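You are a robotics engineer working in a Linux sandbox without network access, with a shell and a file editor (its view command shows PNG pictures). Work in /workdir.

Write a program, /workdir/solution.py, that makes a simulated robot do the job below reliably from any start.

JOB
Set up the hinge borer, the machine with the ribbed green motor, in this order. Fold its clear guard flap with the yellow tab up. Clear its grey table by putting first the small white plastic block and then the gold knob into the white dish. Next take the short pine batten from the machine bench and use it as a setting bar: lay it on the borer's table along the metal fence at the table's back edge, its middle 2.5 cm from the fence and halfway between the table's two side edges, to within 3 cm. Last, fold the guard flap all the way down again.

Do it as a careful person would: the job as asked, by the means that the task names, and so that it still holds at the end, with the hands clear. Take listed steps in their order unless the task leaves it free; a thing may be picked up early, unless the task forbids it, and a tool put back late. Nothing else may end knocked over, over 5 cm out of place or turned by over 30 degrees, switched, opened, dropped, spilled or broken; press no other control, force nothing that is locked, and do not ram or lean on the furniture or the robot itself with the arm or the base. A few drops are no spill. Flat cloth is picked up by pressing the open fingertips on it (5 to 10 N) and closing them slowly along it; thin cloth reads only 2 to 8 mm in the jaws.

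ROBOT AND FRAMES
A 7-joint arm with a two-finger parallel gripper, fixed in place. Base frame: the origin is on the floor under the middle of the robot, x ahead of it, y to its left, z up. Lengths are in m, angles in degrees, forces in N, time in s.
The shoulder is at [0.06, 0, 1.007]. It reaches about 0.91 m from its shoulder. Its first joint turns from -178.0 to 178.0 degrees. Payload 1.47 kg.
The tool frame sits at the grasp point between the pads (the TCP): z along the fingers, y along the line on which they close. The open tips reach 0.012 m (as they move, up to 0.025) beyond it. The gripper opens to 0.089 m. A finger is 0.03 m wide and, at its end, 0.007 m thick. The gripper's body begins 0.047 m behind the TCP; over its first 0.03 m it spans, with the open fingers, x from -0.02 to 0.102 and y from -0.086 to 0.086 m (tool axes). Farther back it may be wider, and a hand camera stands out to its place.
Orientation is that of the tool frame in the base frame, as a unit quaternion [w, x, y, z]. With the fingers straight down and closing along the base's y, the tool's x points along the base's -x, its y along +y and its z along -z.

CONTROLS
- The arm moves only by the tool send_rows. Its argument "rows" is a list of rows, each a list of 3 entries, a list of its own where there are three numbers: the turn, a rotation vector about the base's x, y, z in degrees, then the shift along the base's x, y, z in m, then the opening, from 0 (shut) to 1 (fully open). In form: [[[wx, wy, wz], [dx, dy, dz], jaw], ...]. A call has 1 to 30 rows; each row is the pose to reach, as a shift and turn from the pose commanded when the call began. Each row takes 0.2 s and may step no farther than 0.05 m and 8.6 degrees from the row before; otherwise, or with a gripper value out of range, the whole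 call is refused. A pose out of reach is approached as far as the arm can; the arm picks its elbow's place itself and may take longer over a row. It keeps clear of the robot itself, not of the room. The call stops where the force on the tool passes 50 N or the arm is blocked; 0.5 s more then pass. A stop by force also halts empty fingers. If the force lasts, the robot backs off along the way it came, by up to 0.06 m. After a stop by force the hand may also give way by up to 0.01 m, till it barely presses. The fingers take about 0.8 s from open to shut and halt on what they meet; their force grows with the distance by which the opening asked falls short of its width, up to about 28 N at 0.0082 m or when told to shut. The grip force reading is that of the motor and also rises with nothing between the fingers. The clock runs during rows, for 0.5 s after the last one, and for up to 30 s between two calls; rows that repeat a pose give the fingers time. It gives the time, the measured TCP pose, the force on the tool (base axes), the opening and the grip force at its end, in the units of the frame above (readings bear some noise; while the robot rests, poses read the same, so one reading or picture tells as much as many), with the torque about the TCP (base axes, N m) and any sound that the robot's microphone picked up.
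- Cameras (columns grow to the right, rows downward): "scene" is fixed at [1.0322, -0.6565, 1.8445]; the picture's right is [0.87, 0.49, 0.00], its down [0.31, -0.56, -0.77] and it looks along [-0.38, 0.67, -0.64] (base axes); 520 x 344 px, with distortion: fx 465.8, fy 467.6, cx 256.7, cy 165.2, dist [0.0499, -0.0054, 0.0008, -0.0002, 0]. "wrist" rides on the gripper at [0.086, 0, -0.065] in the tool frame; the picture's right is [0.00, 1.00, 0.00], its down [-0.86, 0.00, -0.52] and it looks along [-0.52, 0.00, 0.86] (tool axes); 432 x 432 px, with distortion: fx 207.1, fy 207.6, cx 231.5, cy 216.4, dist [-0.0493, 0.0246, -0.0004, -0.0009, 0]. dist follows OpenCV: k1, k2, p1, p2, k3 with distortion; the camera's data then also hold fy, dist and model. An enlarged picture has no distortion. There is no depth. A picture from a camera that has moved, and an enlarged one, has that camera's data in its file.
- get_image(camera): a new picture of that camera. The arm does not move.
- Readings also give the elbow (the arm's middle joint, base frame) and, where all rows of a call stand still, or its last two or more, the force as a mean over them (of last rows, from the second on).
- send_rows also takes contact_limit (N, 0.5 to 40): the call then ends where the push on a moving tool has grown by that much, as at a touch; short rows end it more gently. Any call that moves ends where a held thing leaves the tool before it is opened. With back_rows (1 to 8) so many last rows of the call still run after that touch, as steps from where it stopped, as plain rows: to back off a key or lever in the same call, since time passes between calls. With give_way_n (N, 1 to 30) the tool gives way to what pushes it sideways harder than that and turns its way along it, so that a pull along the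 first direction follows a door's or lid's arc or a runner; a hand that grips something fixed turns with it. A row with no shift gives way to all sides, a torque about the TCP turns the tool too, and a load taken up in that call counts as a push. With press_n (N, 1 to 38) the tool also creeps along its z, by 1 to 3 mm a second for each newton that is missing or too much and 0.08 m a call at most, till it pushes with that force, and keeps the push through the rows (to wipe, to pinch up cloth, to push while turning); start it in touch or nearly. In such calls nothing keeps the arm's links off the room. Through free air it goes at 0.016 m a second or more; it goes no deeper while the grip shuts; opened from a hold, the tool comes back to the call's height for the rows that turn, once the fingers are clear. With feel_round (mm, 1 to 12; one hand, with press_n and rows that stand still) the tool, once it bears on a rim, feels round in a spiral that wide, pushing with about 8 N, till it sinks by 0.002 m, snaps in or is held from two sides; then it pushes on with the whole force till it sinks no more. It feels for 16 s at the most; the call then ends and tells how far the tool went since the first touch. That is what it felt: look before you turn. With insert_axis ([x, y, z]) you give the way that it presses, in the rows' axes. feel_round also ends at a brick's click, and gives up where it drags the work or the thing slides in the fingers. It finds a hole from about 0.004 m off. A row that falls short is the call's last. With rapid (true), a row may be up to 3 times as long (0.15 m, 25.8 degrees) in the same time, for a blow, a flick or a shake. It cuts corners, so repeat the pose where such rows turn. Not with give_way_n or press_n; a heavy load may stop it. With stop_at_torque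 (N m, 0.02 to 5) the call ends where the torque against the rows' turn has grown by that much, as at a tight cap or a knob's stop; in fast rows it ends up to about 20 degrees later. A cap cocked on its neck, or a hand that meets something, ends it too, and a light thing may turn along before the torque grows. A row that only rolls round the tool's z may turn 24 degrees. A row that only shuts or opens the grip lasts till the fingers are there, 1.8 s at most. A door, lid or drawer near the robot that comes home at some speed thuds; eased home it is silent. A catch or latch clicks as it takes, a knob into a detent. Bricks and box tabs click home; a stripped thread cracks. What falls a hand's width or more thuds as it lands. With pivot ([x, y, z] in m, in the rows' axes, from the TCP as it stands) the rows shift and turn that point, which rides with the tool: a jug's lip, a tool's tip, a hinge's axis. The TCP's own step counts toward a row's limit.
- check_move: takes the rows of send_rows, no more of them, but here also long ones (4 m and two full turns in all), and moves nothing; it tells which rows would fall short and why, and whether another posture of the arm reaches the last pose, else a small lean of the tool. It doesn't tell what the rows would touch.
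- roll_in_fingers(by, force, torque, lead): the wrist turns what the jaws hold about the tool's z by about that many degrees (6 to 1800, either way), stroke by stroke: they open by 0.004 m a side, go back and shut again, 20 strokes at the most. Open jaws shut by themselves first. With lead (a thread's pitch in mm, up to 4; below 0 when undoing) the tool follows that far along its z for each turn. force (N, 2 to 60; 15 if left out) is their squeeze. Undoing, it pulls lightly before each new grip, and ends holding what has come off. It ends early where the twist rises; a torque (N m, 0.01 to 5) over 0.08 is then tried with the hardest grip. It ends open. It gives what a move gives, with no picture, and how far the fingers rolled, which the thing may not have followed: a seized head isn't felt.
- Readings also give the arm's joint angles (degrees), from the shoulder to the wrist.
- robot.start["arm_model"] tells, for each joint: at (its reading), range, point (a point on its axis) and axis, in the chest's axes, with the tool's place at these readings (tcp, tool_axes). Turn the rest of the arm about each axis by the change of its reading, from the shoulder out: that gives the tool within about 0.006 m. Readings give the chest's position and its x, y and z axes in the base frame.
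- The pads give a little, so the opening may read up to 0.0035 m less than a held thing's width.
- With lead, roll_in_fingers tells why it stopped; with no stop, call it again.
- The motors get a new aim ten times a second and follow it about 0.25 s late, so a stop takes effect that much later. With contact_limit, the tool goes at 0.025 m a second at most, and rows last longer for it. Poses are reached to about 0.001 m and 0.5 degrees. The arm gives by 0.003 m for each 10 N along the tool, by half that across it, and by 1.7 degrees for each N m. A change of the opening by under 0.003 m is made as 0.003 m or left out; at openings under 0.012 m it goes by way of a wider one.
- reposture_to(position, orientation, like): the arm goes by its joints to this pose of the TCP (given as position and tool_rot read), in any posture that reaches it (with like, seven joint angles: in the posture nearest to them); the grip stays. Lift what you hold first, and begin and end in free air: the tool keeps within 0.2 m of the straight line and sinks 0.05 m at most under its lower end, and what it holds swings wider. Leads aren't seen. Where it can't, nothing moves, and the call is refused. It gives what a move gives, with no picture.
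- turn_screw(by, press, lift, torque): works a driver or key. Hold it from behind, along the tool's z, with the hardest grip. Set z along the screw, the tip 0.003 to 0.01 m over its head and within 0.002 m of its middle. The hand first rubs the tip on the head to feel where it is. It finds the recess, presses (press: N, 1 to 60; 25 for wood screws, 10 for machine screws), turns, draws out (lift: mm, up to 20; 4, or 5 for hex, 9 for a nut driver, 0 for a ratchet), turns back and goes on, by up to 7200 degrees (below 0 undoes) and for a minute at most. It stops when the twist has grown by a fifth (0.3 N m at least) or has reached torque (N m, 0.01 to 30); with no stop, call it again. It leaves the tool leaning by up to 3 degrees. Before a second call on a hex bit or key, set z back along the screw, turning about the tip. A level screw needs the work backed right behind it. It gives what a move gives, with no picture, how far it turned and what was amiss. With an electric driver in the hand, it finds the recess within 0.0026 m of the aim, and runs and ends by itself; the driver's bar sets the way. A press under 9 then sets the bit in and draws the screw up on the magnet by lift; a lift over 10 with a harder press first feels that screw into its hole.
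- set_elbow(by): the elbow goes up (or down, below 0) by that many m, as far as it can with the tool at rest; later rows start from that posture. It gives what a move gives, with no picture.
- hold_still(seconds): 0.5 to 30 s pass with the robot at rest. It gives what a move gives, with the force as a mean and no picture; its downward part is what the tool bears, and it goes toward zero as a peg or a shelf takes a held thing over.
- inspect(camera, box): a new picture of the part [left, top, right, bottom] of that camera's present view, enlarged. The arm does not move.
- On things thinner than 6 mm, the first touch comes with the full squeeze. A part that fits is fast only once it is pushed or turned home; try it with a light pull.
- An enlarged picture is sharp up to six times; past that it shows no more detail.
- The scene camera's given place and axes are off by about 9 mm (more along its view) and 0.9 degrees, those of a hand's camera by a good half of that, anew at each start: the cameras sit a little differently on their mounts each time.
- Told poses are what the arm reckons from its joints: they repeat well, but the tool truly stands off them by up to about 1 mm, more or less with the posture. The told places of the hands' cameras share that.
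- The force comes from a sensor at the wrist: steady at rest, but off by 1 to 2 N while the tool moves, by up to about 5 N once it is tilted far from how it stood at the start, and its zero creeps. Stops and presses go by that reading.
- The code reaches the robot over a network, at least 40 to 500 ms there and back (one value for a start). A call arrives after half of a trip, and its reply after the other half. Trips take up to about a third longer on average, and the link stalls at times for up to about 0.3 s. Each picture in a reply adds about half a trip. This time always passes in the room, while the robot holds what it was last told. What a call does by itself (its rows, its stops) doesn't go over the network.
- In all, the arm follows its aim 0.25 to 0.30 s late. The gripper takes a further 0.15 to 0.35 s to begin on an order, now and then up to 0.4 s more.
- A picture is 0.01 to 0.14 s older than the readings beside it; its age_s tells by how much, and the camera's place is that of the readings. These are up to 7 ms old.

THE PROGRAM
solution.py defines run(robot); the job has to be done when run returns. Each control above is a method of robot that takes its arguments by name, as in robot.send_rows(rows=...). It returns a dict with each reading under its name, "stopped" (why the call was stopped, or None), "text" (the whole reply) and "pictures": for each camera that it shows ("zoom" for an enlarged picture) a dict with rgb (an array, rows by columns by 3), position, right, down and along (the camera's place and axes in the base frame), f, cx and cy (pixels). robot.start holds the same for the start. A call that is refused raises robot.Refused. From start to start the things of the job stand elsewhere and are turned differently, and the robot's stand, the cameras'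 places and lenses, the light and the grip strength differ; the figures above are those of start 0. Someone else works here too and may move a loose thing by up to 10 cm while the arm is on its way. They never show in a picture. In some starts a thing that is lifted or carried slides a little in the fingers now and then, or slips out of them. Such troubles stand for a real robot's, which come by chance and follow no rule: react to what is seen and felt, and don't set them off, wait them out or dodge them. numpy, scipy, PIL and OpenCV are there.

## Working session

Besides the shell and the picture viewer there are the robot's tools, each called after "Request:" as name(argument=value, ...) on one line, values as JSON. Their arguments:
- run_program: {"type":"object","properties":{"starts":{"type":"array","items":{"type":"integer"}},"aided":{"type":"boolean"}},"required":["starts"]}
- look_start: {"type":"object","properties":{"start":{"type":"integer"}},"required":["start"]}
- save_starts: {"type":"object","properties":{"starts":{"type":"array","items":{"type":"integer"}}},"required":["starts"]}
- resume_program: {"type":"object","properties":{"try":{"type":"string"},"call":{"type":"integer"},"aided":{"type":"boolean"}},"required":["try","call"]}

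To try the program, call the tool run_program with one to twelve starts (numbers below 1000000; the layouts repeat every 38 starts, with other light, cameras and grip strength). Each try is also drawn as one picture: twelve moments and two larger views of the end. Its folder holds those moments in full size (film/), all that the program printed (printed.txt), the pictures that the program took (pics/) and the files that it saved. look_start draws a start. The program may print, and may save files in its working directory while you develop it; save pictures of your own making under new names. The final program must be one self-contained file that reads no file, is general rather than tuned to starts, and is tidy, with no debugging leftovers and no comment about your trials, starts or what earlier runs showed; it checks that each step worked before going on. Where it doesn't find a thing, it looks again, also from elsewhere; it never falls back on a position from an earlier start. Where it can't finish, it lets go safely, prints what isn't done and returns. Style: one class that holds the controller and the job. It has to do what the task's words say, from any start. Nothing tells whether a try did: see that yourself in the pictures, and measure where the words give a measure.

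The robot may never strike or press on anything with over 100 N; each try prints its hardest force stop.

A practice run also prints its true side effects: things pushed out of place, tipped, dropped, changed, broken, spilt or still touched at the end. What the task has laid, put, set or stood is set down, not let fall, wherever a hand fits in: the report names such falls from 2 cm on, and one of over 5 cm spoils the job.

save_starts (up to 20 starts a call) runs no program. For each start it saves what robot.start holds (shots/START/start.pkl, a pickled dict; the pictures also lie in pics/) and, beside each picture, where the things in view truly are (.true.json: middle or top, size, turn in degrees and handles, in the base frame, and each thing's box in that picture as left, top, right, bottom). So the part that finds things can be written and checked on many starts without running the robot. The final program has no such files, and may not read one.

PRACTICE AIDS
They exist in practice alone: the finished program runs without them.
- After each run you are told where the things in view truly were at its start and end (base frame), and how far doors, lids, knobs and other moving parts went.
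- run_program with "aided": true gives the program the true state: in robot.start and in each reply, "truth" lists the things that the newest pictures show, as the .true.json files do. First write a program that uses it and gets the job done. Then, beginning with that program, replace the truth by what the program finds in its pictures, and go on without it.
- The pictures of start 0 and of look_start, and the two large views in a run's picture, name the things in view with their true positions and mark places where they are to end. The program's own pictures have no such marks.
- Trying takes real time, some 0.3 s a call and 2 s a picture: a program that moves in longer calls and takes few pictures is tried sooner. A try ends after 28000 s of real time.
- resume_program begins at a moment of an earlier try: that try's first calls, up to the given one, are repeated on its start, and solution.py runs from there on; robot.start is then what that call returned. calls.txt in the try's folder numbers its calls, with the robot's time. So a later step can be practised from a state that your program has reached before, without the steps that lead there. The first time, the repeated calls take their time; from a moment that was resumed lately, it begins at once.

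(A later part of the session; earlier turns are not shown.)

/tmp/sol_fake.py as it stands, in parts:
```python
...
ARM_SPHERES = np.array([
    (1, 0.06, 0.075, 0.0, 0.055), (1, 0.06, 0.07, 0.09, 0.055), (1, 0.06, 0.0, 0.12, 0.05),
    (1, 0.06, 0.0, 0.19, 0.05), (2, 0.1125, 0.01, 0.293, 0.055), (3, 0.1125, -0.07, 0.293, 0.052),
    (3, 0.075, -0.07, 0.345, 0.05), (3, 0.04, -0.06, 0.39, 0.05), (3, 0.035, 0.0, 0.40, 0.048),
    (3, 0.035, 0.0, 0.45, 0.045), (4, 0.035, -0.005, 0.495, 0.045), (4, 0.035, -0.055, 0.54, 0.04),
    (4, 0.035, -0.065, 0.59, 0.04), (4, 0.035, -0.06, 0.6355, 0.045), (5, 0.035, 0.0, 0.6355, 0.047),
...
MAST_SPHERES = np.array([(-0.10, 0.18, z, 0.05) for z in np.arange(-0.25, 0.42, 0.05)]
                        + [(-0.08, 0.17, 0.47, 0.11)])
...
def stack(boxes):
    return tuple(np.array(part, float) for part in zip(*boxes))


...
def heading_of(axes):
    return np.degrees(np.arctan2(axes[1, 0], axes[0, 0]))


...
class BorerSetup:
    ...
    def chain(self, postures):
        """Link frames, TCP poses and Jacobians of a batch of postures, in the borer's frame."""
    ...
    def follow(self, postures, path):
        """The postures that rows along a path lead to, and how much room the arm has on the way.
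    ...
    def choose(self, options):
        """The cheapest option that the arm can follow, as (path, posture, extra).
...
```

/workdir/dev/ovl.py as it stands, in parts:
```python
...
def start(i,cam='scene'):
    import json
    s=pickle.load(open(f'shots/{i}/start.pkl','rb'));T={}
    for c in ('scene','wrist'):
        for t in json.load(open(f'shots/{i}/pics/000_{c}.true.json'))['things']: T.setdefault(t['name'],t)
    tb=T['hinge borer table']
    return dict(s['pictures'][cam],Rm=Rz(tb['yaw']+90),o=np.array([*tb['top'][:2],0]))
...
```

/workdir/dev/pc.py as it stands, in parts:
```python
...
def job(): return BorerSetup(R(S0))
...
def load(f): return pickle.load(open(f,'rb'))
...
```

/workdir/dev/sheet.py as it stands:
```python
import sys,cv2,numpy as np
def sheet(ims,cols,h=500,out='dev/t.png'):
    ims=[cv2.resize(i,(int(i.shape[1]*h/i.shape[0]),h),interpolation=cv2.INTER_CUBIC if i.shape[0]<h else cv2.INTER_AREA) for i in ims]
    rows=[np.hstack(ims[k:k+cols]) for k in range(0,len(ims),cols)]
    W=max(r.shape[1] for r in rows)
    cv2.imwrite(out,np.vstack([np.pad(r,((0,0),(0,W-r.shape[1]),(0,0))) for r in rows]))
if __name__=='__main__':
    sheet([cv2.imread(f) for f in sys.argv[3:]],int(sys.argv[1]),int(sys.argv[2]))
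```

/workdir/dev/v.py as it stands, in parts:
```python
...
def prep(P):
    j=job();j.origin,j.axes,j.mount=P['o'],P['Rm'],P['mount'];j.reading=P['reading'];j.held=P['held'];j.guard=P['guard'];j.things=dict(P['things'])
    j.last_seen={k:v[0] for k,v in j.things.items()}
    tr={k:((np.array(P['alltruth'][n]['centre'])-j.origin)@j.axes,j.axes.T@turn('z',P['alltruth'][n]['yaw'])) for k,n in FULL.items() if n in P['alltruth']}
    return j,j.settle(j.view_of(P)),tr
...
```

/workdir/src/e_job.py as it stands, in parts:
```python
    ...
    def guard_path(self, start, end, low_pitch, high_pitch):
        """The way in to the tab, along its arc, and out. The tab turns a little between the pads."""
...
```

```bash
cd /workdir; ls runs/018_start99 runs/018_start99/pics | head -80; cut -c1-170 runs/018_start99/moves.txt | sed -n 25,110p
```

```text
runs/018_start99:
calls.txt
film
film.png
log.pkl
moves.txt
pics
printed.txt
solution.py

runs/018_start99/pics:
000_scene.json
000_scene.png
000_wrist.json
000_wrist.png
002_wrist.json
002_wrist.png
005_wrist.json
005_wrist.png
008_wrist.json
008_wrist.png
010_wrist.json
010_wrist.png
023_wrist.json
023_wrist.png
038_wrist.json
038_wrist.png
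040_wrist.json
040_wrist.png
049_wrist.json
049_wrist.png
059_wrist.json
059_wrist.png
062_wrist.json
062_wrist.png
069_wrist.json
069_wrist.png
070_wrist.json
070_wrist.png
080_wrist.json
080_wrist.png
082_wrist.json
082_wrist.png
088_wrist.json
088_wrist.png
092_wrist.json
092_wrist.png
095_wrist.json
095_wrist.png
097_wrist.json
097_wrist.png
100_wrist.json
100_wrist.png
107_wrist.json
107_wrist.png
110_wrist.json
110_wrist.png
112_wrist.json
112_wrist.png
114_wrist.json
114_wrist.png
115_wrist.json
115_wrist.png
118_wrist.json
118_wrist.png
122_wrist.json
122_wrist.png
125_wrist.json
125_wrist.png
127_wrist.json
127_wrist.png
133_wrist.json
133_wrist.png
135_wrist.json
135_wrist.png
138_wrist.json
138_wrist.png
140_wrist.json
140_wrist.png
141_wrist.json
16 send t67 [-0.0652 -0.0007  1.17  ] z [ 0.72 -0.   -0.7 ] F [ 0.4 -0.1 -0.3] op 0.0717 0.1 q [-46, 15, 26, 71, 153, -55, -151]    
## guard 97.27777777777779 98.75 100.0
## TAKE block h26/p44/r180 (0.042, 0.066)
18 send t70 [-0.0652 -0.0006  1.1702] z [ 0.72 -0.   -0.7 ] F [ 0.6 -0.3 -0.4] op 0.0655 0.1 q [-46, 15, 26, 70, 153, -55, -151]    
19 repo t72 [-0.0687 -0.0564  1.3039] z [ 0.88 -0.25 -0.41] F [-0.4 -1.   0. ] op 0.0655 0.0 q [-38, 9, 21, 67, 130, -56, -136] 3.6   
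20 repo t73 [-0.1177 -0.0954  1.4621] z [ 0.91 -0.41 -0.01] F [-0.4  0.4 -0.3] op 0.0655 0.1 q [-32, 4, 18, 64, 105, -58, -122] 4.3   
21 repo t76 [-0.1667 -0.3122  1.5786] z [ 0.58 -0.7   0.43] F [-1. -0.  0.] op 0.0655 0.0 q [-44, 4, 2, 68, 72, -50, -109] 3.6   
22 repo t77 [-0.2498 -0.4248  1.6573] z [ 0.37 -0.61  0.7 ] F [-0.5  0.5  0.3] op 0.0655 0.1 q [-58, 4, -12, 72, 38, -42, -97] 1.5   
23 repo t79 [-0.1093 -0.3635  1.565 ] z [ 0.61 -0.36  0.71] F [-0.6  0.4 -0.5] op 0.0655 0.0 q [-57, 12, -15, 83, 6, -49, -99] 2.7   
24 repo t81 [ 0.0057 -0.2727  1.3763] z [ 0.9  -0.01  0.44] F [-0.6 -0.  -0.5] op 0.0655 0.1 q [-50, 19, -25, 95, -26, -57, -99] 0.7   
25 repo t82 [ 0.0094 -0.1824  1.1281] z [ 0.93  0.36 -0.08] F [-0.1 -0.1 -0.5] op 0.0655 0.0 q [-46, 26, -31, 107, -58, -65, -99] 0.3   
26 repo t84 [-0.0889 -0.0964  1.0573] z [ 0.75  0.54 -0.38] F [ 0.  -0.1 -0.7] op 0.0655 0.0 q [-48, 13, -25, 121, -86, -59, -70] 0.6   
27 repo t85 [-0.0784 -0.0818  1.0232] z [ 0.64  0.48 -0.6 ] F [ 0.4 -0.1 -0.6] op 0.0655 0.0 q [-43, 16, -26, 109, -105, -52, -73] 3.6   
28 repo t86 [-0.054  -0.098   1.0091] z [ 0.62  0.31 -0.72] F [ 0.4  0.1 -0.2] op 0.0655 0.1 q [-41, 18, -23, 98, -124, -44, -77] 3.5   
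## recognise block 1 0.12 [ 16. -64. 950.] h25 up[-0.  0. -1.] err[-1.4 -0.8  0. ] -2 tilt0 fit 0.45 shown 1.00
30 send t89 [-0.0532 -0.0991  1.0094] z [ 0.62  0.3  -0.72] F [ 0.5  0.2 -0.3] op 0.0655 0.0 q [-41, 18, -23, 98, -124, -44, -77]    
## TOOK False
## find ['block']
32 repo t91 [-0.0079 -0.1518  1.0618] z [ 0.82  0.22 -0.54] F [ 0.7  0.1 -0.2] op 0.0655 0.0 q [-48, 16, -22, 102, -104, -36, -78] 1.0   
33 repo t92 [ 0.0446 -0.1996  1.1639] z [ 0.94 -0.09 -0.33] F [-0.2  0.1 -0.3] op 0.0655 0.0 q [-46, 10, -19, 103, -76, -15, -64] 4.8   
34 repo t94 [ 0.0301 -0.2503  1.1897] z [ 0.85 -0.3  -0.43] F [-0.4 -0.  -0.6] op 0.0655 0.0 q [-51, 4, -9, 107, -39, 6, -62] 1.6   
35 repo t95 [-0.0169 -0.2281  1.1499] z [ 0.68 -0.19 -0.71] F [ 0.4  0.2 -0.6] op 0.0655 0.1 q [-49, -2, -7, 110, -8, 27, -53] 1.1   
36 repo t97 [-0.0766 -0.1108  1.1186] z [ 0.5   0.26 -0.83] F [ 0.5 -0.4 -0.3] op 0.0655 0.0 q [-44, -8, -7, 112, 23, 48, -44] 6.8   
37 send t98 [-0.0773 -0.1113  1.1187] z [ 0.5   0.26 -0.83] F [ 0.6  0.1 -0.6] op 0.0889 0.1 q [-44, -8, -7, 112, 23, 48, -44]    
## VIEW True h27/p34/r0
## recognise block 1 0.13 [ 18. -63. 950.] h-151 up[0. 0. 1.] err[0.7 0.5 0. ] 2 tilt0 fit 0.80 shown 1.00
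## TAKE block h29/p44/r180 (0.042, 0.066)
39 send t102 [-0.0774 -0.1114  1.1187] z [ 0.5   0.26 -0.83] F [ 0.6  0.1 -0.5] op 0.0655 0.0 q [-44, -8, -7, 112, 23, 48, -44]    
40 repo t103 [-0.0285 -0.2108  1.1702] z [ 0.67 -0.17 -0.72] F [-0.1 -0.4  0. ] op 0.0655 0.1 q [-47, -4, -7, 108, -8, 32, -50] 0.6   
41 repo t105 [ 0.0101 -0.2407  1.2398] z [ 0.83 -0.35 -0.44] F [-0.2  0.4 -0.1] op 0.0655 0.1 q [-50, -1, -7, 104, -38, 17, -54] 0.3   
42 repo t106 [ 0.0323 -0.2128  1.2699] z [ 0.94 -0.27 -0.22] F [-0.3  0.3 -0.5] op 0.0655 0.0 q [-50, 2, -10, 100, -69, 1, -59] 1.5   
43 repo t108 [ 0.0272 -0.1748  1.2292] z [ 0.97 -0.05 -0.24] F [-0.4 -0.3 -1.3] op 0.0655 0.0 q [-51, 5, -13, 98, -94, -15, -69] 5.3   
44 repo t109 [-0.0179 -0.182   1.1392] z [ 0.86  0.07 -0.5 ] F [ 0.4  0.3 -0.4] op 0.0655 0.0 q [-56, 9, -10, 92, -130, -31, -70] 1.7   
45 repo t110 [-0.0395 -0.0933  1.0313] z [ 0.61  0.33 -0.72] F [ 0.6 -0.4 -0.3] op 0.0655 0.0 q [-52, 21, -9, 88, -134, -46, -68] 2.4   
##
## recognise block 1 0.12 [ 23. -59. 950.] h-151 up[0. 0. 1.] err[5.4 3.7 0. ] 2 tilt0 fit 0.42 shown 1.00
47 send t114 [-0.009  -0.0775  0.9955] z [ 0.61  0.33 -0.72] F [ 0.7  0.3 -0.5] op 0.0655 0.0 q [-50, 27, -8, 84, -132, -43, -69]    
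##
## recognise block 1 0.12 [ 26. -60. 950.] h-159 up[0. 0. 1.] err[8.5 2.8 0. ] -6 tilt0 fit 0.38 shown 1.00
49 send t119 [ 0.0148 -0.0656  0.9702] z [ 0.65  0.26 -0.72] F [ 0.8 -0.2 -0.3] op 0.0655 0.1 q [-45, 30, -11, 84, -132, -36, -61]  {'contact_limit': 5}  
50 send t121 [ 0.0147 -0.0657  0.97  ] z [ 0.65  0.26 -0.72] F [ 0.7 -0.1 -0.3] op 0.043 26.7 q [-45, 30, -11, 84, -132, -35, -61]    
## TOOK True
51 send t124 [-0.0398 -0.094   1.0314] z [ 0.61  0.33 -0.72] F [ 0.5  0.1 -0.7] op 0.043 26.5 q [-51, 20, -10, 88, -133, -46, -69]    
## put_down_in_dish []
52 send t130 [-0.1794 -0.5027  0.9612] z [ 0.67 -0.17 -0.72] F [ 0.5  0.1 -0.9] op 0.043 26.6 q [-86, 26, -22, 97, -115, -43, -88]    
##
## recognise dish 1 0.12 [-144. -507.  892.] h0 up[0. 0. 1.] err[18.1 -1.6  0. ] -41 tilt0 fit 0.50 shown 1.00
## find ['dish']
55 repo t132 [-0.1309 -0.533   1.0677] z [ 0.76 -0.45 -0.47] F [-0.1 -0.  -0.2] op 0.043 27.1 q [-85, 15, -17, 106, -88, -25, -64] 0.8   
58 repo t133 [-0.1367 -0.5464  1.1108] z [ 0.7  -0.58 -0.42] F [0.1 0.3 0.4] op 0.043 26.5 q [-84, 9, -15, 110, -74, -14, -46] 3.2   
59 repo t135 [-0.1592 -0.5481  1.1278] z [ 0.6  -0.66 -0.46] F [-0.4  0.5 -0.1] op 0.043 25.9 q [-82, 2, -12, 117, -56, -3, -34] 3.2   
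60 repo t136 [-0.187  -0.531   1.1207] z [ 0.51 -0.65 -0.56] F [ 0.1  0.4 -0.3] op 0.0427 26.1 q [-80, -5, -11, 122, -39, 9, -19] 5.8   
61 repo t137 [-0.2146 -0.4919  1.0955] z [ 0.44 -0.56 -0.7 ] F [ 0.1 -0.2 -0.1] op 0.0427 26.6 q [-84, -11, -3, 128, -23, 20, -4] 1.6   
62 repo t138 [-0.2383 -0.4303  1.0607] z [ 0.4  -0.39 -0.83] F [ 0.4  0.3 -0.2] op 0.0427 26.5 q [-85, -18, 0, 133, -6, 31, 11] 1.8   
## VIEW True h-45/p34/r0
## recognise dish 1 0.13 [-161. -506.  892.] h0 up[0. 0. 1.] err[ 1.2 -0.8  0. ] -41 tilt0 fit 0.68 shown 1.00
64 send t142 [-0.1648 -0.5013  0.9601] z [ 0.39 -0.41 -0.83] F [ 0.2 -0.1 -0.2] op 0.0427 26.7 q [-86, 9, 1, 122, -12, 15, 16]    
## recognise dish 1 0.12 [-163. -505.  892.] h0 up[0. 0. 1.] err[-0.   0.4  0. ] -41 tilt0 fit 0.62 shown 0.56
66 send t144 [-0.1671 -0.5001  0.936 ] z [ 0.39 -0.4  -0.83] F [0.4 0.1 0.1] op 0.0427 26.4 q [-86, 11, 0, 124, -13, 12, 17]    
67 send t146 [-0.1671 -0.5007  0.9172] z [ 0.39 -0.4  -0.83] F [0.4 0.4 0.7] op 0.0427 26.5 q [-85, 13, -2, 125, -15, 9, 19]  {'contact_limit': 3} stopped in row 10: the 
68 send t148 [-0.1672 -0.5008  0.9171] z [ 0.38 -0.4  -0.83] F [-0.1 -0.1  0.1] op 0.0539 0.1 q [-85, 13, -2, 125, -15, 9, 19]    
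69 send t150 [-0.1673 -0.5     0.9873] z [ 0.39 -0.4  -0.83] F [ 0.2  0.4 -0.2] op 0.0542 0.0 q [-86, 6, 0, 121, -9, 20, 14]    
## find ['block']
## recognise block 1 0.13 NONE None
71 send t153 [-0.2545 -0.4762  1.0667] z [ 0.52 -0.2  -0.83] F [ 0.7 -0.1 -0.3] op 0.0549 0.1 q [-87, -12, -6, 126, 23, 38, -44]    
72 send t154 [-0.2545 -0.4762  1.0664] z [ 0.52 -0.2  -0.83] F [ 0.7 -0.3 -0.3] op 0.0889 0.0 q [-87, -12, -6, 126, 23, 38, -44]    
## VIEW True h-20/p34/r-0
## recognise block 1 0.13 NONE None
74 repo t157 [-0.2696 -0.4548  1.0402] z [ 0.72 -0.14 -0.68] F [0.4 0.1 0. ] op 0.0889 0.1 q [-93, -17, -3, 137, 56, 34, -76] 3.8   
75 repo t159 [-0.3124 -0.4554  1.0053] z [ 0.8  -0.3  -0.52] F [ 0.5 -0.1 -0.3] op 0.0889 0.1 q [-103, -22, 4, 148, 92, 30, -110] 3.7   
## VIEW True h-20/p59/r0
## recognise block 1 0.13 NONE None
77 send t162 [-0.272  -0.5808  1.0452] z [ 0.6   0.35 -0.72] F [ 0.3 -0.1 -0.3] op 0.0889 0.2 q [-110, 25, -6, 80, 46, 87, -108]    
## VIEW True h30/p44/r0
## recognise block 1 0.13 NONE None
79 send t167 [-0.1624 -0.4892  1.0962] z [ 0.04 -0.09 -0.99] F [ 0.6  0.  -0.3] op 0.0889 0.0 q [-83, 22, 0, 68, -3, 85, -148]    
## VIEW True h-68/p6/r-178
## recognise block 1 0.13 NONE None
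## recognise block 5 0.13 NONE None
81 repo t179 [-0.1593 -0.479   1.1274] z [ 0.14 -0.09 -0.99] F [ 0.8  0.2 -0.1] op 0.0889 0.1 q [-82, 18, -2, 70, 2, 82, -95] 2.6   
82 repo t181 [-0.1587 -0.4675  1.1594] z [ 0.23 -0.09 -0.97] F [ 0.5 -0.1 -0.4] op 0.0886 0.1 q [-82, 14, -3, 72, 5, 80, -42] 3.9   
83 repo t183 [-0.1535 -0.4534  1.1507] z [ 0.27 -0.03 -0.96] F [ 0.9  0.2 -0.3] op 0.0889 0.1 q [-82, 12, -3, 76, 9, 78, 13] 4.4   
84 repo t185 [-0.149  -0.4394  1.1428] z [ 0.31  0.02 -0.95] F [ 0.6  0.  -0.9] op 0.0889 0.0 q [-83, 11, -2, 79, 13, 77, 69] 3.3   
85 repo t187 [-0.1453 -0.427   1.1363] z [ 0.35  0.08 -0.93] F [ 0.8 -0.1 -0.5] op 0.0886 0.1 q [-79, 10, -7, 83, 18, 76, 125] 8.4   
## VIEW True h13/p21/r-179
87 send t190 [-0.1332 -0.1093  1.1859] z [ 0.32  0.16 -0.93] F [ 0.9  0.1 -0.2] op 0.0889 0.0 q [-67, -10, 15, 98, 15, 75, 143]    
```

```bash
cd /workdir; export OMP_NUM_THREADS=1 OPENBLAS_NUM_THREADS=1; cat dev/v.py dev/c.py; sed -n 1,24p runs/018_start99/moves.txt | cut -c1-150 | grep '##'; python3 dev/v.py block 018_start99:29,46,48,70,73,76
```

```text
"""v.py NAME RUN:n,n ... : pictures with the true (green) and believed-after (magenta) outline"""
from pc import *
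def prep(P):
    j=job();j.origin,j.axes,j.mount=P['o'],P['Rm'],P['mount'];j.reading=P['reading'];j.held=P['held'];j.guard=P['guard'];j.things=dict(P['things'])
    j.last_seen={k:v[0] for k,v in j.things.items()}
    tr={k:((np.array(P['alltruth'][n]['centre'])-j.origin)@j.axes,j.axes.T@turn('z',P['alltruth'][n]['yaw'])) for k,n in FULL.items() if n in P['alltruth']}
    return j,j.settle(j.view_of(P)),tr
if __name__=='__main__':
    name=sys.argv[1];ims=[]
    for a in sys.argv[2:]:
        r,ns=a.split(':');L=load(glob.glob(f'runs/{r}/log.pkl')[0])
        for P in L:
            if str(P['n']) not in ns.split(','): continue
            j,v,tr=prep(P);im=cv2.resize(rgb(v),None,fx=2,fy=2,interpolation=cv2.INTER_CUBIC);s=''
            pose=j.recognise(name,[v],.13) if name in j.last_seen else None
            for p,col in((tr.get(name),(0,255,0)),(pose,(255,0,255))):
                if p: dots(im,contour(v,OUTLINES[name],p[0][None],p[1][None],name in('block','batten'))[3],2,col,1.6);s+=' %.2f'%outline_fit(name,[v],p[0][None],p[1][None])[0]
            cv2.putText(im,f"{r[4:]}/{P['n']}{s}",(2,26),0,.9,(0,0,255),2);ims.append(im)
    sheet(ims,min(3,len(ims)) if len(ims)!=4 else 2,600)
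"""c.py NAME:RUN:n ... : crops with the true (green) and best searched (magenta) outline"""
from v import *
C=load('dev/calib.pkl');ims=[]
for a in sys.argv[1:]:
    name,r,n=a.split(':');f=glob.glob(f"runs/0*{r.replace('/','_start')}/log.pkl")[0];L=load(f);P=[P for P in L if P['n']==int(n)][0]
    P['o'],P['Rm'],P['mount']=C[f] if f in C else (L[-1]['o'],L[-1]['Rm'],L[-1]['mount'])
    j,v,tr=prep(P);j.things=dict(tr);t,ft=j.refine(name,[v],*tr[name],.002,pull=.01)
    R=[j.search(name,[v],tr[name][0],.1,*rest[:2]) for rest in RESTS[name]];pose,fit=max(R,key=lambda x:x[1])
    px,d=project(v,tr[name][0]);h=max(SIZES[name])*1.1*207/d;size=300;sc=size/2/h
    M=np.array([[sc,0,-(px[0]-h)*sc],[0,sc,-(px[1]-h)*sc]]);im=cv2.warpAffine(rgb(v),M,(size,size),flags=cv2.INTER_CUBIC)
    for p,col in((t,(0,255,0)),(pose,(255,0,255))):
        if p: dots(im,(contour(v,OUTLINES[name],p[0][None],p[1][None],name in('block','batten'))[3]-px+h)*sc,1,col,1.3)
    cv2.putText(im,f"{r}:{n} {ft:.2f} | "+' '.join('%.2f'%x[1] for x in R),(2,14),0,.45,(0,0,255),1);ims.append(im)
sheet(ims,min(5,len(ims)),300)
## VIEW True h12/p21/r-180
## measure 2 0.77 (array([0.1, 7.9]), np.float64(0.71)) [-0.3388  0.8488 -0.3631] [-3.289  -0.106  -3.5686]
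## VIEW True h27/p21/r180
## measure 3 0.81 (array([-3.4,  8.9]), np.float64(0.88)) [-0.3485  0.742  -0.6781] [-0.4735 -2.2675 -3.3795]
## VIEW True h-11/p44/r-1
## measure 4 0.83 (array([0.2, 0.9]), np.float64(0.13)) [-0.2451  0.0193 -0.4457] [-3.705  -2.0364 -3.5307]
## VIEW True h18/p44/r0
## measure 5 0.84 (array([0.5, 0.1]), np.float64(-0.06)) [-0.2331 -0.1549 -0.3701] [-3.1441 -2.4152 -2.9791]
## recognise dish 4 0.65 [-162. -507.  892.] h0 up[0. 0. 1.] err[ 0.7 -1.6  0. ] -41 tilt0 fit 0.60 shown 0.19
## recognise batten 4 0.65 [  30. -350.  894.] h0 up[0. 0. 1.] err[ 1.3 -0.3  0. ] 0 tilt0 fit 0.38 shown 0.77
## recognise block 4 0.29 [ 19. -63. 950.] h-154 up[0. 0. 1.] err[1.8 0.4 0. ] -1 tilt0 fit 0.85 shown 1.00
## recognise knob 4 0.29 [ 81.  25. 952.] h0 up[0. 0. 1.] err[0.  0.5 0.5] 49 tilt0 fit 0.57 shown 0.23
## fold_guard []
```

View /workdir/dev/t.png

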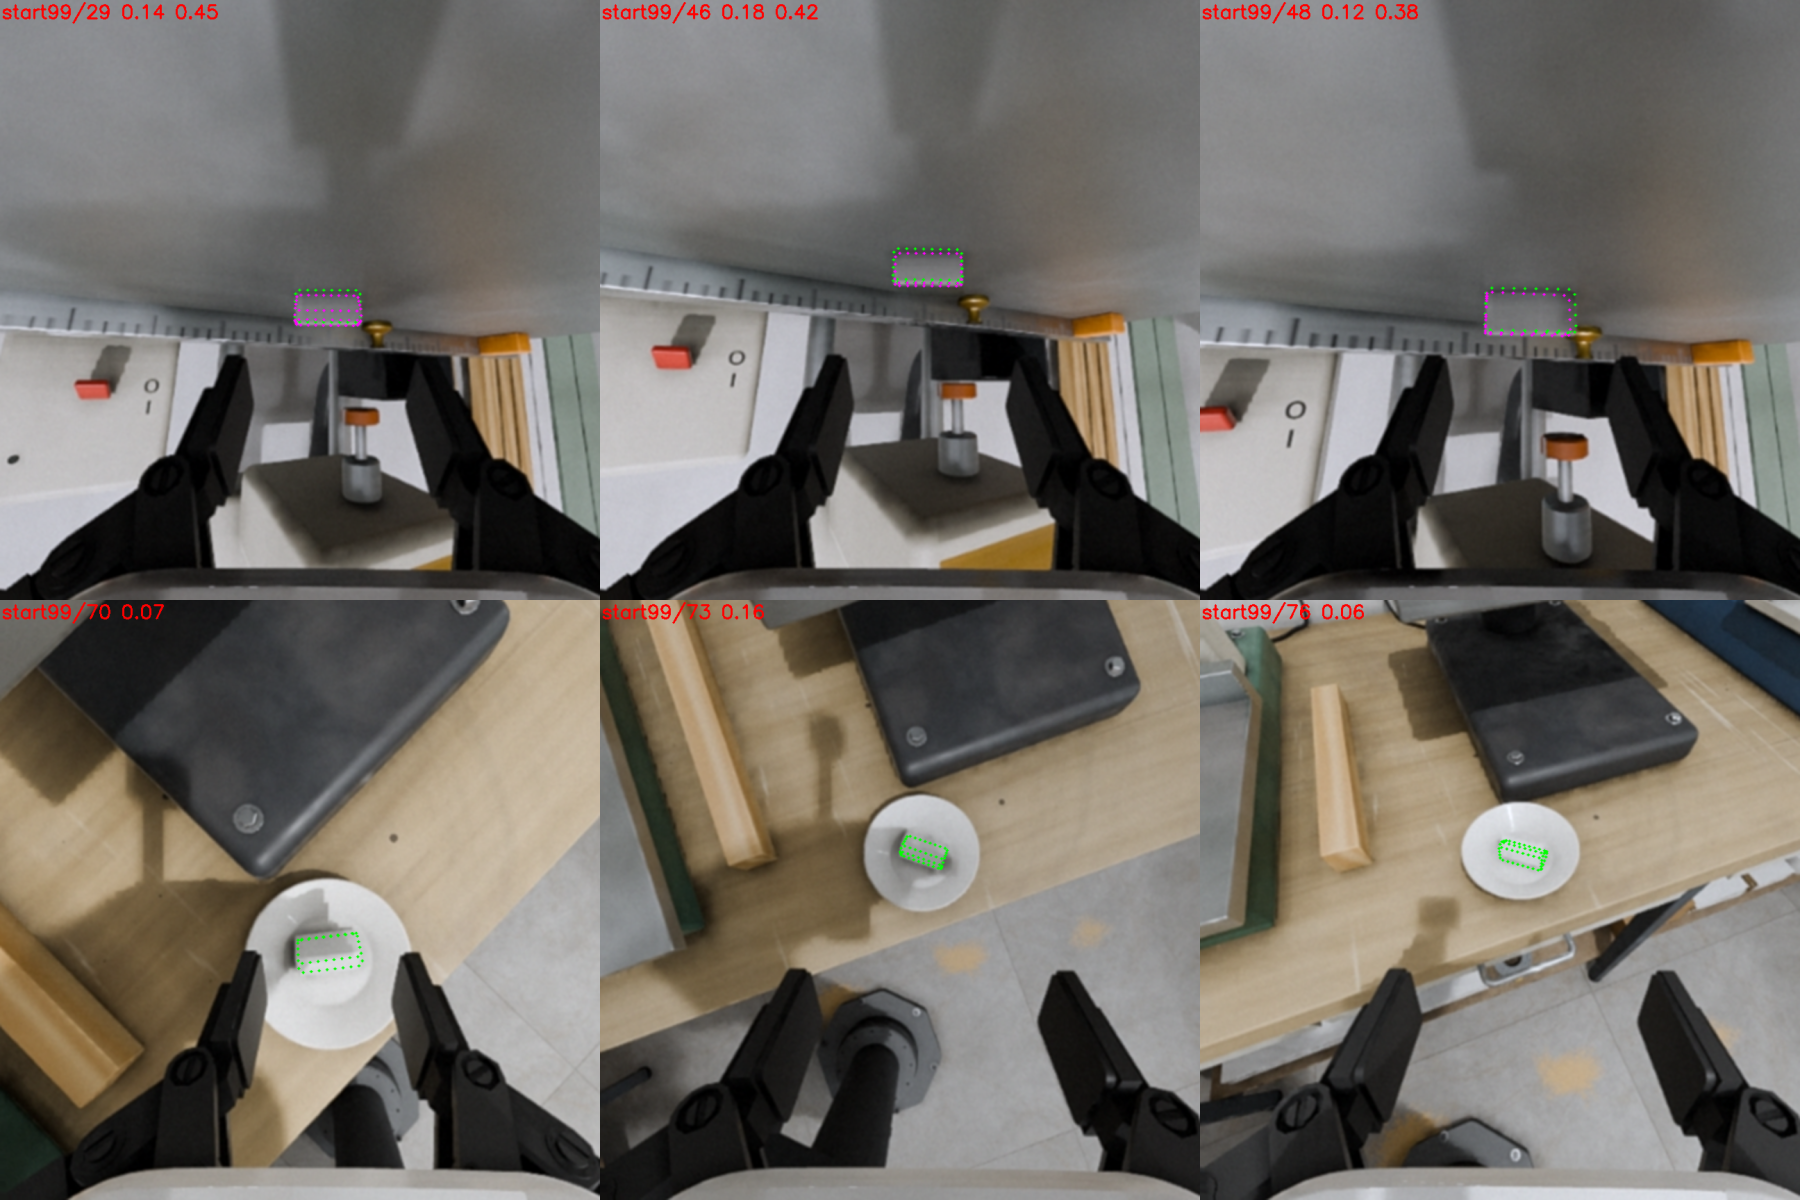

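```bash
cd /workdir; export OMP_NUM_THREADS=1 OPENBLAS_NUM_THREADS=1; python3 dev/c.py block:18/99:70 block:18/99:73 block:18/99:76 block:18/99:78 block:18/99:80 block:18/99:29 block:18/99:38 block:18/99:46 block:18/99:48 block:18/99:65; python3 - <<'E'
import pickle
L=pickle.load(open('/workdir/runs/018_start99/log.pkl','rb'))
for P in L:
    if P['n'] in (48,65,70,73): print(P['n'],P['alltruth']['corner block'],P['alltruth']['trinket dish'])
E
```

```text
48 {'name': 'corner block', 'centre': [0.546, -0.423, 0.95], 'size': [0.02, 0.042, 0.02], 'yaw': 162.0, 'tilt': 0, 'foot_top_z': [0.94, 0.96]} {'name': 'trinket dish', 'centre': [0.106, -0.608, 0.892], 'size': [0.11, 0.11, 0.024], 'yaw': 176.0, 'tilt': 0, 'foot_top_z': [0.88, 0.904]}
65 {'name': 'corner block', 'centre': [0.106, -0.622, 0.952], 'size': [0.02, 0.042, 0.02], 'yaw': -71.0, 'tilt': 78, 'foot_top_z': [0.939, 0.965]} {'name': 'trinket dish', 'centre': [0.106, -0.608, 0.892], 'size': [0.11, 0.11, 0.024], 'yaw': 176.0, 'tilt': 0, 'foot_top_z': [0.88, 0.904]}
70 {'name': 'corner block', 'centre': [0.105, -0.613, 0.892], 'size': [0.02, 0.042, 0.02], 'yaw': 96.0, 'tilt': 135, 'foot_top_z': [0.878, 0.906]} {'name': 'trinket dish', 'centre': [0.105, -0.607, 0.892], 'size': [0.11, 0.11, 0.024], 'yaw': 176.0, 'tilt': 0, 'foot_top_z': [0.88, 0.904]}
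73 {'name': 'corner block', 'centre': [0.105, -0.613, 0.892], 'size': [0.02, 0.042, 0.02], 'yaw': 96.0, 'tilt': 135, 'foot_top_z': [0.878, 0.906]} {'name': 'trinket dish', 'centre': [0.105, -0.607, 0.892], 'size': [0.11, 0.11, 0.024], 'yaw': 176.0, 'tilt': 0, 'foot_top_z': [0.88, 0.904]}
```

View /workdir/dev/t.png

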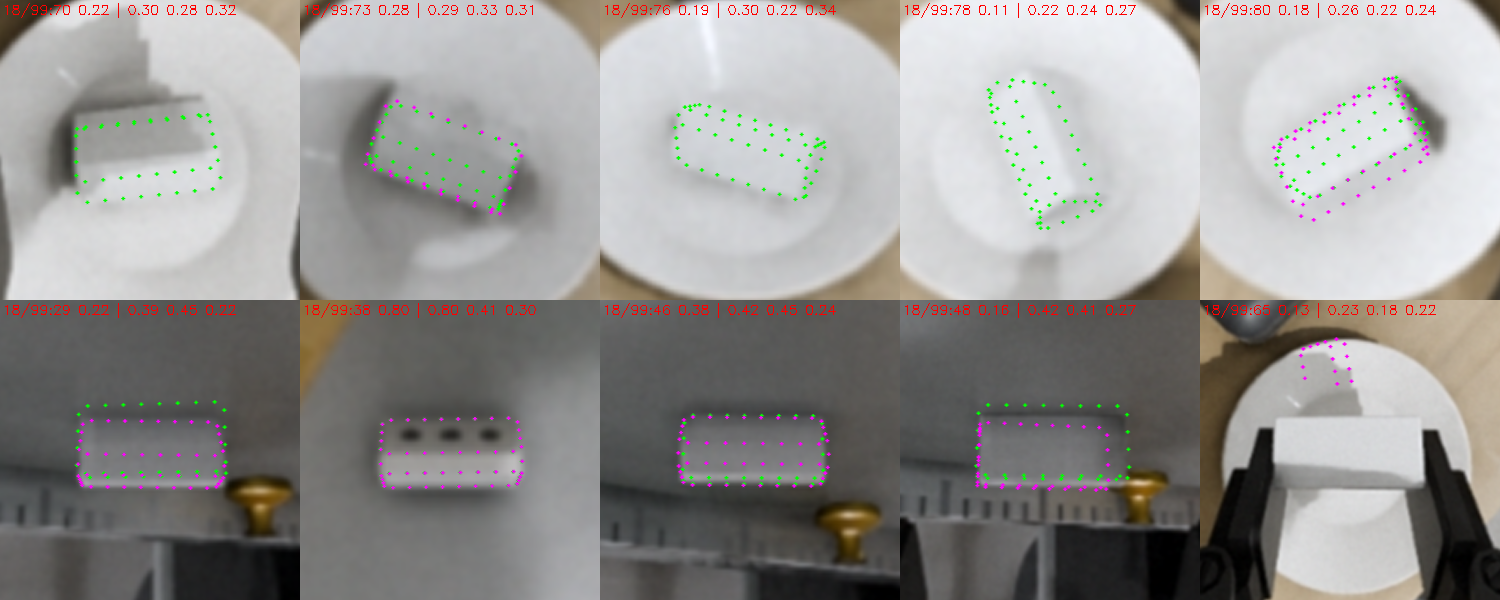

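```bash
cd /workdir; grep -h -c REFUSED runs/01[4678]*/printed.txt | tr '\n' ' '; echo; grep REFUSED runs/018_start105/printed.txt | cut -c1-260 | head -5; grep -n -i -B1 refus runs/018_start105/calls.txt | cut -c1-330 | head -20; sed -n 1,3p runs/018_start105/calls.txt | cut -c1-400; cat dev/pc.py | head -30; ls dev
```

```text
0 0 0 0 0 0 0 0 0 0 0 0 0 0 0 0 0 0 0 0 0 0 0 0 5 0 3 0 16 0 0 2 
117 reposture_to REFUSED it found no way there; nothing moved
121 reposture_to REFUSED it found no way there; nothing moved
122 reposture_to REFUSED it found no way there; nothing moved
123 reposture_to REFUSED it found no way there; nothing moved
124 reposture_to REFUSED it found no way there; nothing moved
1 4.0 s send_rows
2 4.1 s get_image
3 6.7 s reposture_to
"""offline perception harness"""
import sys,json,pickle,time,glob,numpy as np
src=''.join(open(f'src/{n}.py').read()+'\n\n' for n in ('a_head','b_see','c_motion','d_view','e_job'))
open('/tmp/sol_pc.py','w').write(src)
exec(compile(src,'/tmp/sol_pc.py','exec'))
from sheet import sheet
np.set_printoptions(precision=2,suppress=True,linewidth=200)
FULL=dict(block='corner block',knob='door knob',dish='trinket dish',batten='pine batten')
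class R:
    def __init__(s,start): s.start=start
S0=pickle.load(open('shots/0/start.pkl','rb'))
def job(): return BorerSetup(R(S0))
def shot(i):
    s=pickle.load(open(f'shots/{i}/start.pkl','rb'));T={}
    for c in ('scene','wrist'):
        for t in json.load(open(f'shots/{i}/pics/000_{c}.true.json'))['things']: T.setdefault(t['name'],t)
    return s,T
def frame(T):
    tb=T['hinge borer table'];return np.array([*tb['top'][:2],0.]),turn('z',tb['yaw']+90)
def runs(pat='runs/01[12]*'): return sorted(glob.glob(pat+'/log.pkl'))
def load(f): return pickle.load(open(f,'rb'))
def frame_err(j,o,Rm): return np.r_[((j.origin-o)@Rm)[:2]*1e3,wrap(heading_of(j.axes)-heading_of(Rm))]
def rgb(view):
    M=np.linalg.inv(np.float32([[1 / 3, 1, -0.5], [1 / 3, 0, 1], [1 / 3, -1, -0.5]]))
    return np.clip(np.exp(view.image@M)-12,0,255).astype(np.uint8)[:,:,::-1].copy()
def dots(im,px,sc,col,r=1):
    for u in px: cv2.circle(im,tuple(np.round(((u+.5)*sc-.5)*16).clip(-1e5,1e5).astype(int).tolist()),int(r*16),col,-1,cv2.LINE_AA,4)
aid.py
ba1.py
base.py
c.py
calib.pkl
cam.py
dbg.py
ds.py
e1.py
e14.npy
e2.py
e3.py
e4.py
e5.py
e6.py
e7.py
e8.py
edit.py
fake.py
fit1.py
gaps.py
kin.py
kin0.py
log.py
m0.png
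m12.png
m24.png
m36.png
mk.sh
mont.py
names.py
ov.py
ov2.py
ovl.py
pc.py
sheet.py
show.py
t.png
t.py
t1.py
t10.py
t2.py
t3.py
t4.py
t5.py
t6.py
t7.py
t8.py
t9.py
v.py
```

```bash
cd /workdir; for s in 105 101 103; do echo == $s; grep REFUSED runs/018_start$s/printed.txt | cut -d' ' -f1 | tr '\n' ' '; echo; done; awk '$1>=108 && $1<=150 || /^##/ {print}' runs/018_start105/moves.txt | awk '/^108 /{f=1} f' | sed -E 's/ F \[[^]]*\]//' | cut -c1-135 | head -60
```

```text
== 105
117 121 122 123 124 125 126 127 130 131 132 134 135 136 137 138 
== 101
120 121 124 125 126 
== 103
9 10 11 
108 repo t258 [-0.252  -0.5328  1.0596] z [ 0.48 -0.29 -0.83] op 0.0889 0.0 q [-71, 12, -1, 98, 31, 48, -58] 1.0   
## VIEW True h-31/p34/r0
## recognise dish 1 0.13 [-162. -590.  892.] h0 up[0. 0. 1.] err[-0.1 -0.4  0. ] 16 tilt0 fit 0.67 shown 1.00
## find ['block']
## recognise block 1 0.13 [-145. -590.  898.] h-176 up[ 0. -0.  1.] err[ 0.1 -0.2  0. ] -0 tilt0 fit 0.40 shown 1.00
## find ['knob']
## recognise knob 1 0.13 [-171. -604.  900.] h28 up[-0.  0.  1.] err[-0.4 -1.   0.5] 45 tilt0 fit 0.80 shown 1.00
## fold_guard []
112 send t262 [-0.251  -0.5338  1.0605] z [ 0.48 -0.28 -0.83] op 0.0722 0.1 q [-71, 12, -1, 97, 30, 48, -57]    
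113 repo t264 [-0.162  -0.3137  1.2593] z [ 0.77 -0.15 -0.62] op 0.0722 0.0 q [-77, -20, 12, 108, 49, 63, -56] 4.6   
114 repo t266 [-0.0772 -0.0648  1.2684] z [ 0.79  0.02 -0.61] op 0.0722 0.1 q [-58, -40, 22, 121, 51, 59, -45] 33.2   
115 repo t268 [-0.0676  0.0001  1.2356] z [ 0.73  0.29 -0.62] op 0.0722 0.1 q [-63, -40, 26, 121, 63, 72, -47] 4.7   
116 repo t270 [-0.0619  0.0667  1.2248] z [ 0.63  0.55 -0.55] op 0.0722 0.0 q [-72, -40, 32, 122, 76, 88, -49] 5.1   
118 repo t271 [-0.0833 -0.0475  1.2265] z [ 0.75  0.28 -0.61] op 0.0722 0.0 q [-77, -41, 27, 122, 68, 80, -48] 6.0   
119 repo t273 [-0.0785 -0.0154  1.2051] z [ 0.74  0.15 -0.66] op 0.0722 0.0 q [-81, -53, 34, 127, 71, 79, -52] 5.1   
120 repo t274 [-0.0716 -0.0002  1.1682] z [ 0.71 -0.   -0.71] op 0.0722 0.1 q [-77, -59, 39, 132, 67, 69, -52] 13.8   
## NOROUTE
128 repo t277 [-0.0734 -0.0006  1.1697] z [ 0.71 -0.   -0.71] op 0.0722 0.0 q [-79, -60, 39, 132, 69, 72, -53] 4.4   
129 repo t278 [-0.072   0.      1.1685] z [ 0.71 -0.   -0.71] op 0.0722 0.0 q [-75, -58, 38, 132, 66, 68, -52] 15.4   
133 repo t280 [-0.0741 -0.0006  1.1701] z [ 0.71 -0.   -0.71] op 0.0722 0.1 q [-78, -60, 38, 132, 68, 71, -53] 4.5   
## NOROUTE
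## NOROUTE
139 repo t282 [-0.0686  0.0002  1.1707] z [ 0.64 -0.   -0.77] op 0.0722 0.2 q [-87, -61, 41, 126, 68, 80, -52] 4.6   
140 send t285 [-0.0455 -0.0002  1.1443] z [ 0.64 -0.   -0.77] op 0.0722 0.1 q [-88, -60, 46, 127, 71, 76, -54]  {'contact_limit': 6}  
141 send t286 [-0.0456 -0.0001  1.1443] z [ 0.64 -0.   -0.77] op 0.0499 27.7 q [-88, -60, 46, 127, 71, 76, -54]    
142 send t290 [-0.0277 -0.0001  1.068 ] z [ 0.98 -0.   -0.2 ] op 0.0499 27.5 q [-78, -72, 65, 156, 140, 55, -90]    
143 send t294 [-0.0164 -0.0001  1.0626] z [ 0.99  0.   -0.13] op 0.0499 27.6 q [-80, -72, 69, 155, 151, 56, -95]    ['heard: thud']
144 send t296 [-0.0154 -0.      1.0626] z [ 0.99  0.   -0.13] op 0.0718 0.1 q [-80, -72, 69, 155, 151, 57, -95]    
145 send t298 [-0.045   0.      1.0566] z [ 0.99  0.   -0.15] op 0.0718 0.1 q [-75, -73, 66, 161, 147, 56, -94]    
## guard 0.0 0.75 0.0
## withdraw []
147 send t300 [-0.08   -0.0001  1.0617] z [ 0.99  0.   -0.15] op 0.0718 0.0 q [-22, -40, 16, 159, 152, 26, -146]    
148 repo t302 [-0.1199  0.0237  1.0915] z [ 0.96 -0.03 -0.28] op 0.0718 0.1 q [-8, -48, 12, 155, 144, 1, -136] 8.7   
149 repo t303 [-0.1802  0.0239  1.1212] z [ 0.91 -0.07 -0.4 ] op 0.0718 0.1 q [14, -56, 3, 150, 140, -27, -135] 4.6   
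150 repo t304 [-0.2543  0.0107  1.1268] z [ 0.81 -0.04 -0.59] op 0.0718 0.1 q [33, -63, -6, 144, 142, -55, -140] 3.4   
## VIEW True h-3/p54/r-0
```

```bash
cd /workdir; for s in 101 103; do echo == $s; for n in $(grep REFUSED runs/018_start$s/printed.txt | cut -d' ' -f1); do grep -E "^($((n-1))|$((n+1))) " runs/018_start$s/moves.txt | sed -E 's/ F \[[^]]*\]//' | cut -c1-135; echo "  (refused $n)"; done; done; python3 -c "
import pickle;s=pickle.load(open('/workdir/shots/0/start.pkl','rb'));print(s['arm_model']['range'])"
```

```text
== 101
119 repo t252 [-0.0874 -0.0895  1.2564] z [ 0.77 -0.06 -0.63] op 0.0717 0.0 q [-83, -48, 31, 120, 64, 70, -51] 5.2   
  (refused 120)
122 repo t254 [-0.0794 -0.0358  1.2186] z [ 0.75 -0.02 -0.66] op 0.0717 0.2 q [-83, -56, 35, 126, 68, 74, -52] 4.7   
  (refused 121)
123 repo t255 [-0.0718  0.0005  1.1684] z [ 0.71  0.   -0.7 ] op 0.0717 0.1 q [-76, -58, 39, 132, 67, 68, -52] 16.9   
  (refused 124)
  (refused 125)
127 repo t257 [-0.0741 -0.0005  1.1701] z [ 0.71  0.   -0.71] op 0.0717 0.0 q [-78, -60, 39, 132, 68, 71, -53] 4.6   
  (refused 126)
== 103
8 repo t19 [-0.1507  0.0948  1.1658] z [ 0.53 -0.17 -0.83] op 0.0887 0.1 q [-74, -58, 50, 118, 48, 70, 45] 13.0   
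  (refused 9)
  (refused 10)
12 repo t22 [-0.15   -0.0323  1.2025] z [ 0.62  0.02 -0.78] op 0.0887 0.1 q [-68, -36, 36, 117, 46, 64, -12] 4.6   
  (refused 11)
[[-175.0, 175.0], [-116.0, 118.0], [-175.0, 175.0], [-3.0, 181.0], [-175.0, 175.0], [-95.0, 178.0], [-175.0, 175.0]]
```

```bash
cd /workdir; export OMP_NUM_THREADS=1 OPENBLAS_NUM_THREADS=1; cat > dev/t11.py <<'E'
from pc import *
import re
j=job();Q=[];D=[];N=[]
for f in glob.glob('runs/01[1-9]*/moves.txt'):
    for l in open(f):
        m=re.match(r'(\d+) (repo|send) .* q (\[.*?\]) ([\d.]*)',l)
        if m: Q.append(eval(m[3]));D.append(float(m[4]) if m[4] else -1);N.append(f[5:-10]+':'+m[1])
Q=np.array(Q,float);D=np.array(D)
def parts(Q):
    links, places, tools, _ = j.chain(Q)
    sp = np.stack([links[int(s[0])][0] @ s[1:4] + links[int(s[0])][1] for s in ARM_SPHERES]+ [places + tools @ p for p in ((0, 0, -0.1), (0.09, 0, -0.08), (0, 0, -0.02))], 1)
    r = np.append(ARM_SPHERES[:, 4], (0.06, 0.025, 0.06))
    d=np.linalg.norm(sp[:,:,None]-(j.chest+MAST_SPHERES[:,:3]),axis=-1)-r[:,None]-MAST_SPHERES[:,3]
    return d.min((1,2)),d.min(2).argmin(1),d.min(1).argmin(1)
m,a,b=parts(Q)
print(len(Q))
for i in np.argsort(m)[:45]: print(N[i],Q[i].astype(int),D[i],round(m[i],3),a[i],b[i])
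print('big dq')
for i in np.argsort(-D)[:22]: print(N[i],Q[i].astype(int),D[i],round(m[i],3),a[i],b[i])
E
python3 dev/t11.py
```

```text
4100
017_start89:180 [-72 -68  44 149  60  40 -25] 17.0 -0.017 5 9
018_start101:128 [-75 -57  38 132  66  67 -52] 15.2 -0.013 5 10
018_start105:129 [-75 -58  38 132  66  68 -52] 15.4 -0.013 5 10
018_start101:138 [-73 -62  46 153 138  21 -87] 1.6 -0.011 5 9
018_start101:123 [-76 -58  39 132  67  68 -52] 16.9 -0.008 5 10
014_start80:11 [-72 -55  49 128  21  54  25] 23.4 -0.006 5 10
018_start105:120 [-77 -59  39 132  67  69 -52] 13.8 -0.005 5 9
018_start105:133 [-78 -60  38 132  68  71 -53] 4.5 -0.004 5 9
018_start101:137 [-70 -78  58 164 133  56 -86] -1.0 -0.003 3 6
018_start101:127 [-78 -60  39 132  68  71 -53] 4.6 -0.002 5 9
018_start101:140 [-55 -40  32 138 132 -14 -77] 10.2 -0.002 4 10
018_start105:147 [ -22  -40   16  159  152   26 -146] -1.0 -0.0 4 10
018_start103:8 [-74 -58  50 118  48  70  45] 13.0 0.001 5 10
018_start105:119 [-81 -53  34 127  71  79 -52] 5.1 0.001 5 10
018_start105:128 [-79 -60  39 132  69  72 -53] 4.4 0.001 5 9
018_start101:139 [-78 -49  37 144 137 -12 -78] 6.2 0.002 5 10
018_start105:114 [-58 -40  22 121  51  59 -45] 33.2 0.004 4 10
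018_start104:10 [-80 -55  40 128  24  56  28] 13.1 0.006 5 10
018_start105:115 [-63 -40  26 121  63  72 -47] 4.7 0.007 5 10
014_start84:25 [ -91  -40    9  146 -100  -52   98] 4.0 0.008 5 10
018_start101:119 [-83 -48  31 120  64  70 -51] 5.2 0.008 5 10
014_start80:12 [-84 -49  31 132  34  61 -20] 3.9 0.009 5 10
018_start101:122 [-83 -56  35 126  68  74 -52] 4.7 0.009 5 10
013_start47:222 [ 72 -52   6 133  -8  67  21] -1.0 0.01 16 14
018_start105:118 [-77 -41  27 122  68  80 -48] 6.0 0.01 5 10
016_start86:102 [-20 -34  28 137   1  54  74] 0.9 0.012 4 10
013_start47:56 [-81 -35  10 107  86  78 -41] 5.3 0.012 5 11
018_start101:118 [-83 -44  29 118  61  69 -50] 5.0 0.013 5 10
018_start105:145 [-75 -73  66 161 147  56 -94] -1.0 0.013 3 6
017_start89:114 [-86 -40  20 124  23  57 -78] 4.5 0.015 5 10
018_start105:116 [-72 -40  32 122  76  88 -49] 5.1 0.015 5 11
018_start104:11 [-83 -40  23 127  31  56 -18] 3.7 0.015 5 10
018_start101:135 [-76 -76  64 159 138  57 -87] -1.0 0.015 3 6
016_start84:10 [-83 -36  15 127  32  54 -35] 4.2 0.016 5 11
012_start55:26 [-91 -44  20 143  45  42 -40] 3.9 0.017 5 10
016_start94:11 [-85 -42  26 131  27  52 -19] 3.7 0.017 5 10
014_start80:147 [ -89  -27   -8  152 -141   16  120] 5.3 0.018 5 11
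012_start55:27 [-82 -74  34 150  54  61 -31] 4.1 0.018 5 8
018_start100:30 [ -34  -34    4  122 -123  -43  146] 2.6 0.018 4 10
016_start84:9 [-85 -48  35 131  26  50  -2] 3.8 0.019 5 10
016_start86:100 [-30 -30  33 133   0  53  95] -1.0 0.019 4 10
014_start79:82 [-27 -32  22 133  11  77  79] -1.0 0.019 4 10
018_start101:117 [-82 -40  27 116  59  67 -49] 5.1 0.02 5 10
018_start104:76 [-23 -40 -11 130 -16  81  61] 1.0 0.02 4 10
014_start84:24 [-82 -32   8 152 -74 -51  78] 5.3 0.02 5 11
big dq
014_start84:16 [-94 -10  35 151 -12 -44   8] 45.5 0.119 3 9
012_start40:13 [ 19 -60 -36 138 -15  54 -23] 38.0 0.048 1 6
014_start78:19 [ 19 -60 -36 138 -15  54 -23] 36.2 0.048 1 6
013_start48:121 [ 61 -57 -41 138 -66  53  46] 35.5 0.067 0 5
018_start105:114 [-58 -40  22 121  51  59 -45] 33.2 0.004 4 10
014_start84:20 [-65   1  10 154 -12 -57   5] 33.1 0.144 2 7
016_start91:30 [ 37 -40 -47 113 -22  52  20] 31.7 0.061 0 5
013_start60:17 [ 41 -25 -34 149  18 -40 -33] 31.5 0.061 0 5
014_start84:19 [-65   1  10 154 -12 -57   5] 31.1 0.144 2 7
016_start95:105 [ 34 -38 -87  83  35  89 -84] 30.9 0.062 0 5
014_start84:21 [-65   1  10 154 -12 -57   5] 29.1 0.144 2 7
017_start89:178 [-87 -50  68 133  98   8 -58] 26.8 0.058 3 7
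014_start81:5 [ 12   0 -26  84  43 104 142] 24.6 0.075 0 5
018_start102:5 [-32  -3  -6  71  31 113 134] 24.1 0.122 1 7
014_start80:11 [-72 -55  49 128  21  54  25] 23.4 -0.006 5 10
018_start104:9 [-84 -55  43 128  27  56  28] 22.1 0.024 5 10
014_start84:18 [-65   1  10 154 -12 -57   5] 22.1 0.144 2 7
013_start47:1 [ 83   0  -3  83  17 116 -14] 22.0 0.031 8 14
014_start80:117 [  0 -12 -12 140  -6 -11  56] 21.9 0.074 1 7
018_start105:85 [ 60 -31 -88 104  63  72 -94] 21.8 0.066 0 5
018_start98:22 [ 53 -57 -48 130 -45  44  92] 21.2 0.063 0 5
018_start104:8 [-90 -56  44 126  33  59  35] 20.1 0.046 5 10
```

```bash
cd /workdir; export OMP_NUM_THREADS=1 OPENBLAS_NUM_THREADS=1; cat > dev/t12.py <<'E'
from v import *
L=load('runs/018_start105/log.pkl');P=[P for P in L if P['n']<=111][-1]
j,v,tr=prep(P);j.guard=100.;print(j.shoulder,heading_of(j.axes))
for k in range(4):
    j.reading=dict(j.reading,**{'joint angles':[[-71, 12, -1, 97, 30, 48, -57],[-77,-59,39,132,67,69,-52]][k%2]})
    plan=j.choose((abs(low - 82) / 40 + abs(high - 45) / 40, lambda pitches=(low, high): (0.0, j.guard_path(100., -7, *pitches), pitches)) for low in (74, 78, 82, 88) for high in (40, 45, 52))
    tr_,room=j.follow(plan[1][None],plan[0]);print(plan[2],plan[1].round(),tr_[-1,0].round(),room)
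E
python3 dev/t12.py
```

```text
[-0.51  0.05  1.01] -0.1537919246182862
(74, 45) [-93. -70.  39. 131.  78.  86. -57.] [-81. -84.  63. 158. 133.  64. -78.] [0.02]
(74, 45) [-97. -73.  39. 131.  81.  90. -58.] [-83. -89.  64. 159. 134.  68. -74.] [0.01]
(74, 45) [-90. -68.  40. 131.  76.  83. -56.] [-79. -80.  62. 158. 132.  61. -80.] [0.02]
(74, 45) [-93. -70.  40. 131.  78.  85. -57.] [-81. -83.  63. 158. 133.  64. -78.] [0.02]
```

Request:
look_start(start=105)

```text
time: 0.0
position: [0.3623, -0.2295, 1.2096]
tool_rot: [0.0, 0.0, 1.0, 0.0]
contact_force: [0.0, 0.0, 0.0]
moment: [0.0, 0.0, 0.0]
opening: 0.0889
grasp_force: 0.0
joint angles: [-35.7, -12.7, -1.3, 89.8, -0.3, 102.9, 143.0]
elbow: [0.049, 0.0068, 1.304]
chest position: [-0.0001, -0.0, 1.0071]
chest axes: [[1.0, 0.0004, 0.0], [-0.0004, 1.0, 0.0], [0.0, 0.0, 1.0]]
pictures: runs/019_start105/pics/000_scene.png, runs/019_start105/pics/000_wrist.png
```

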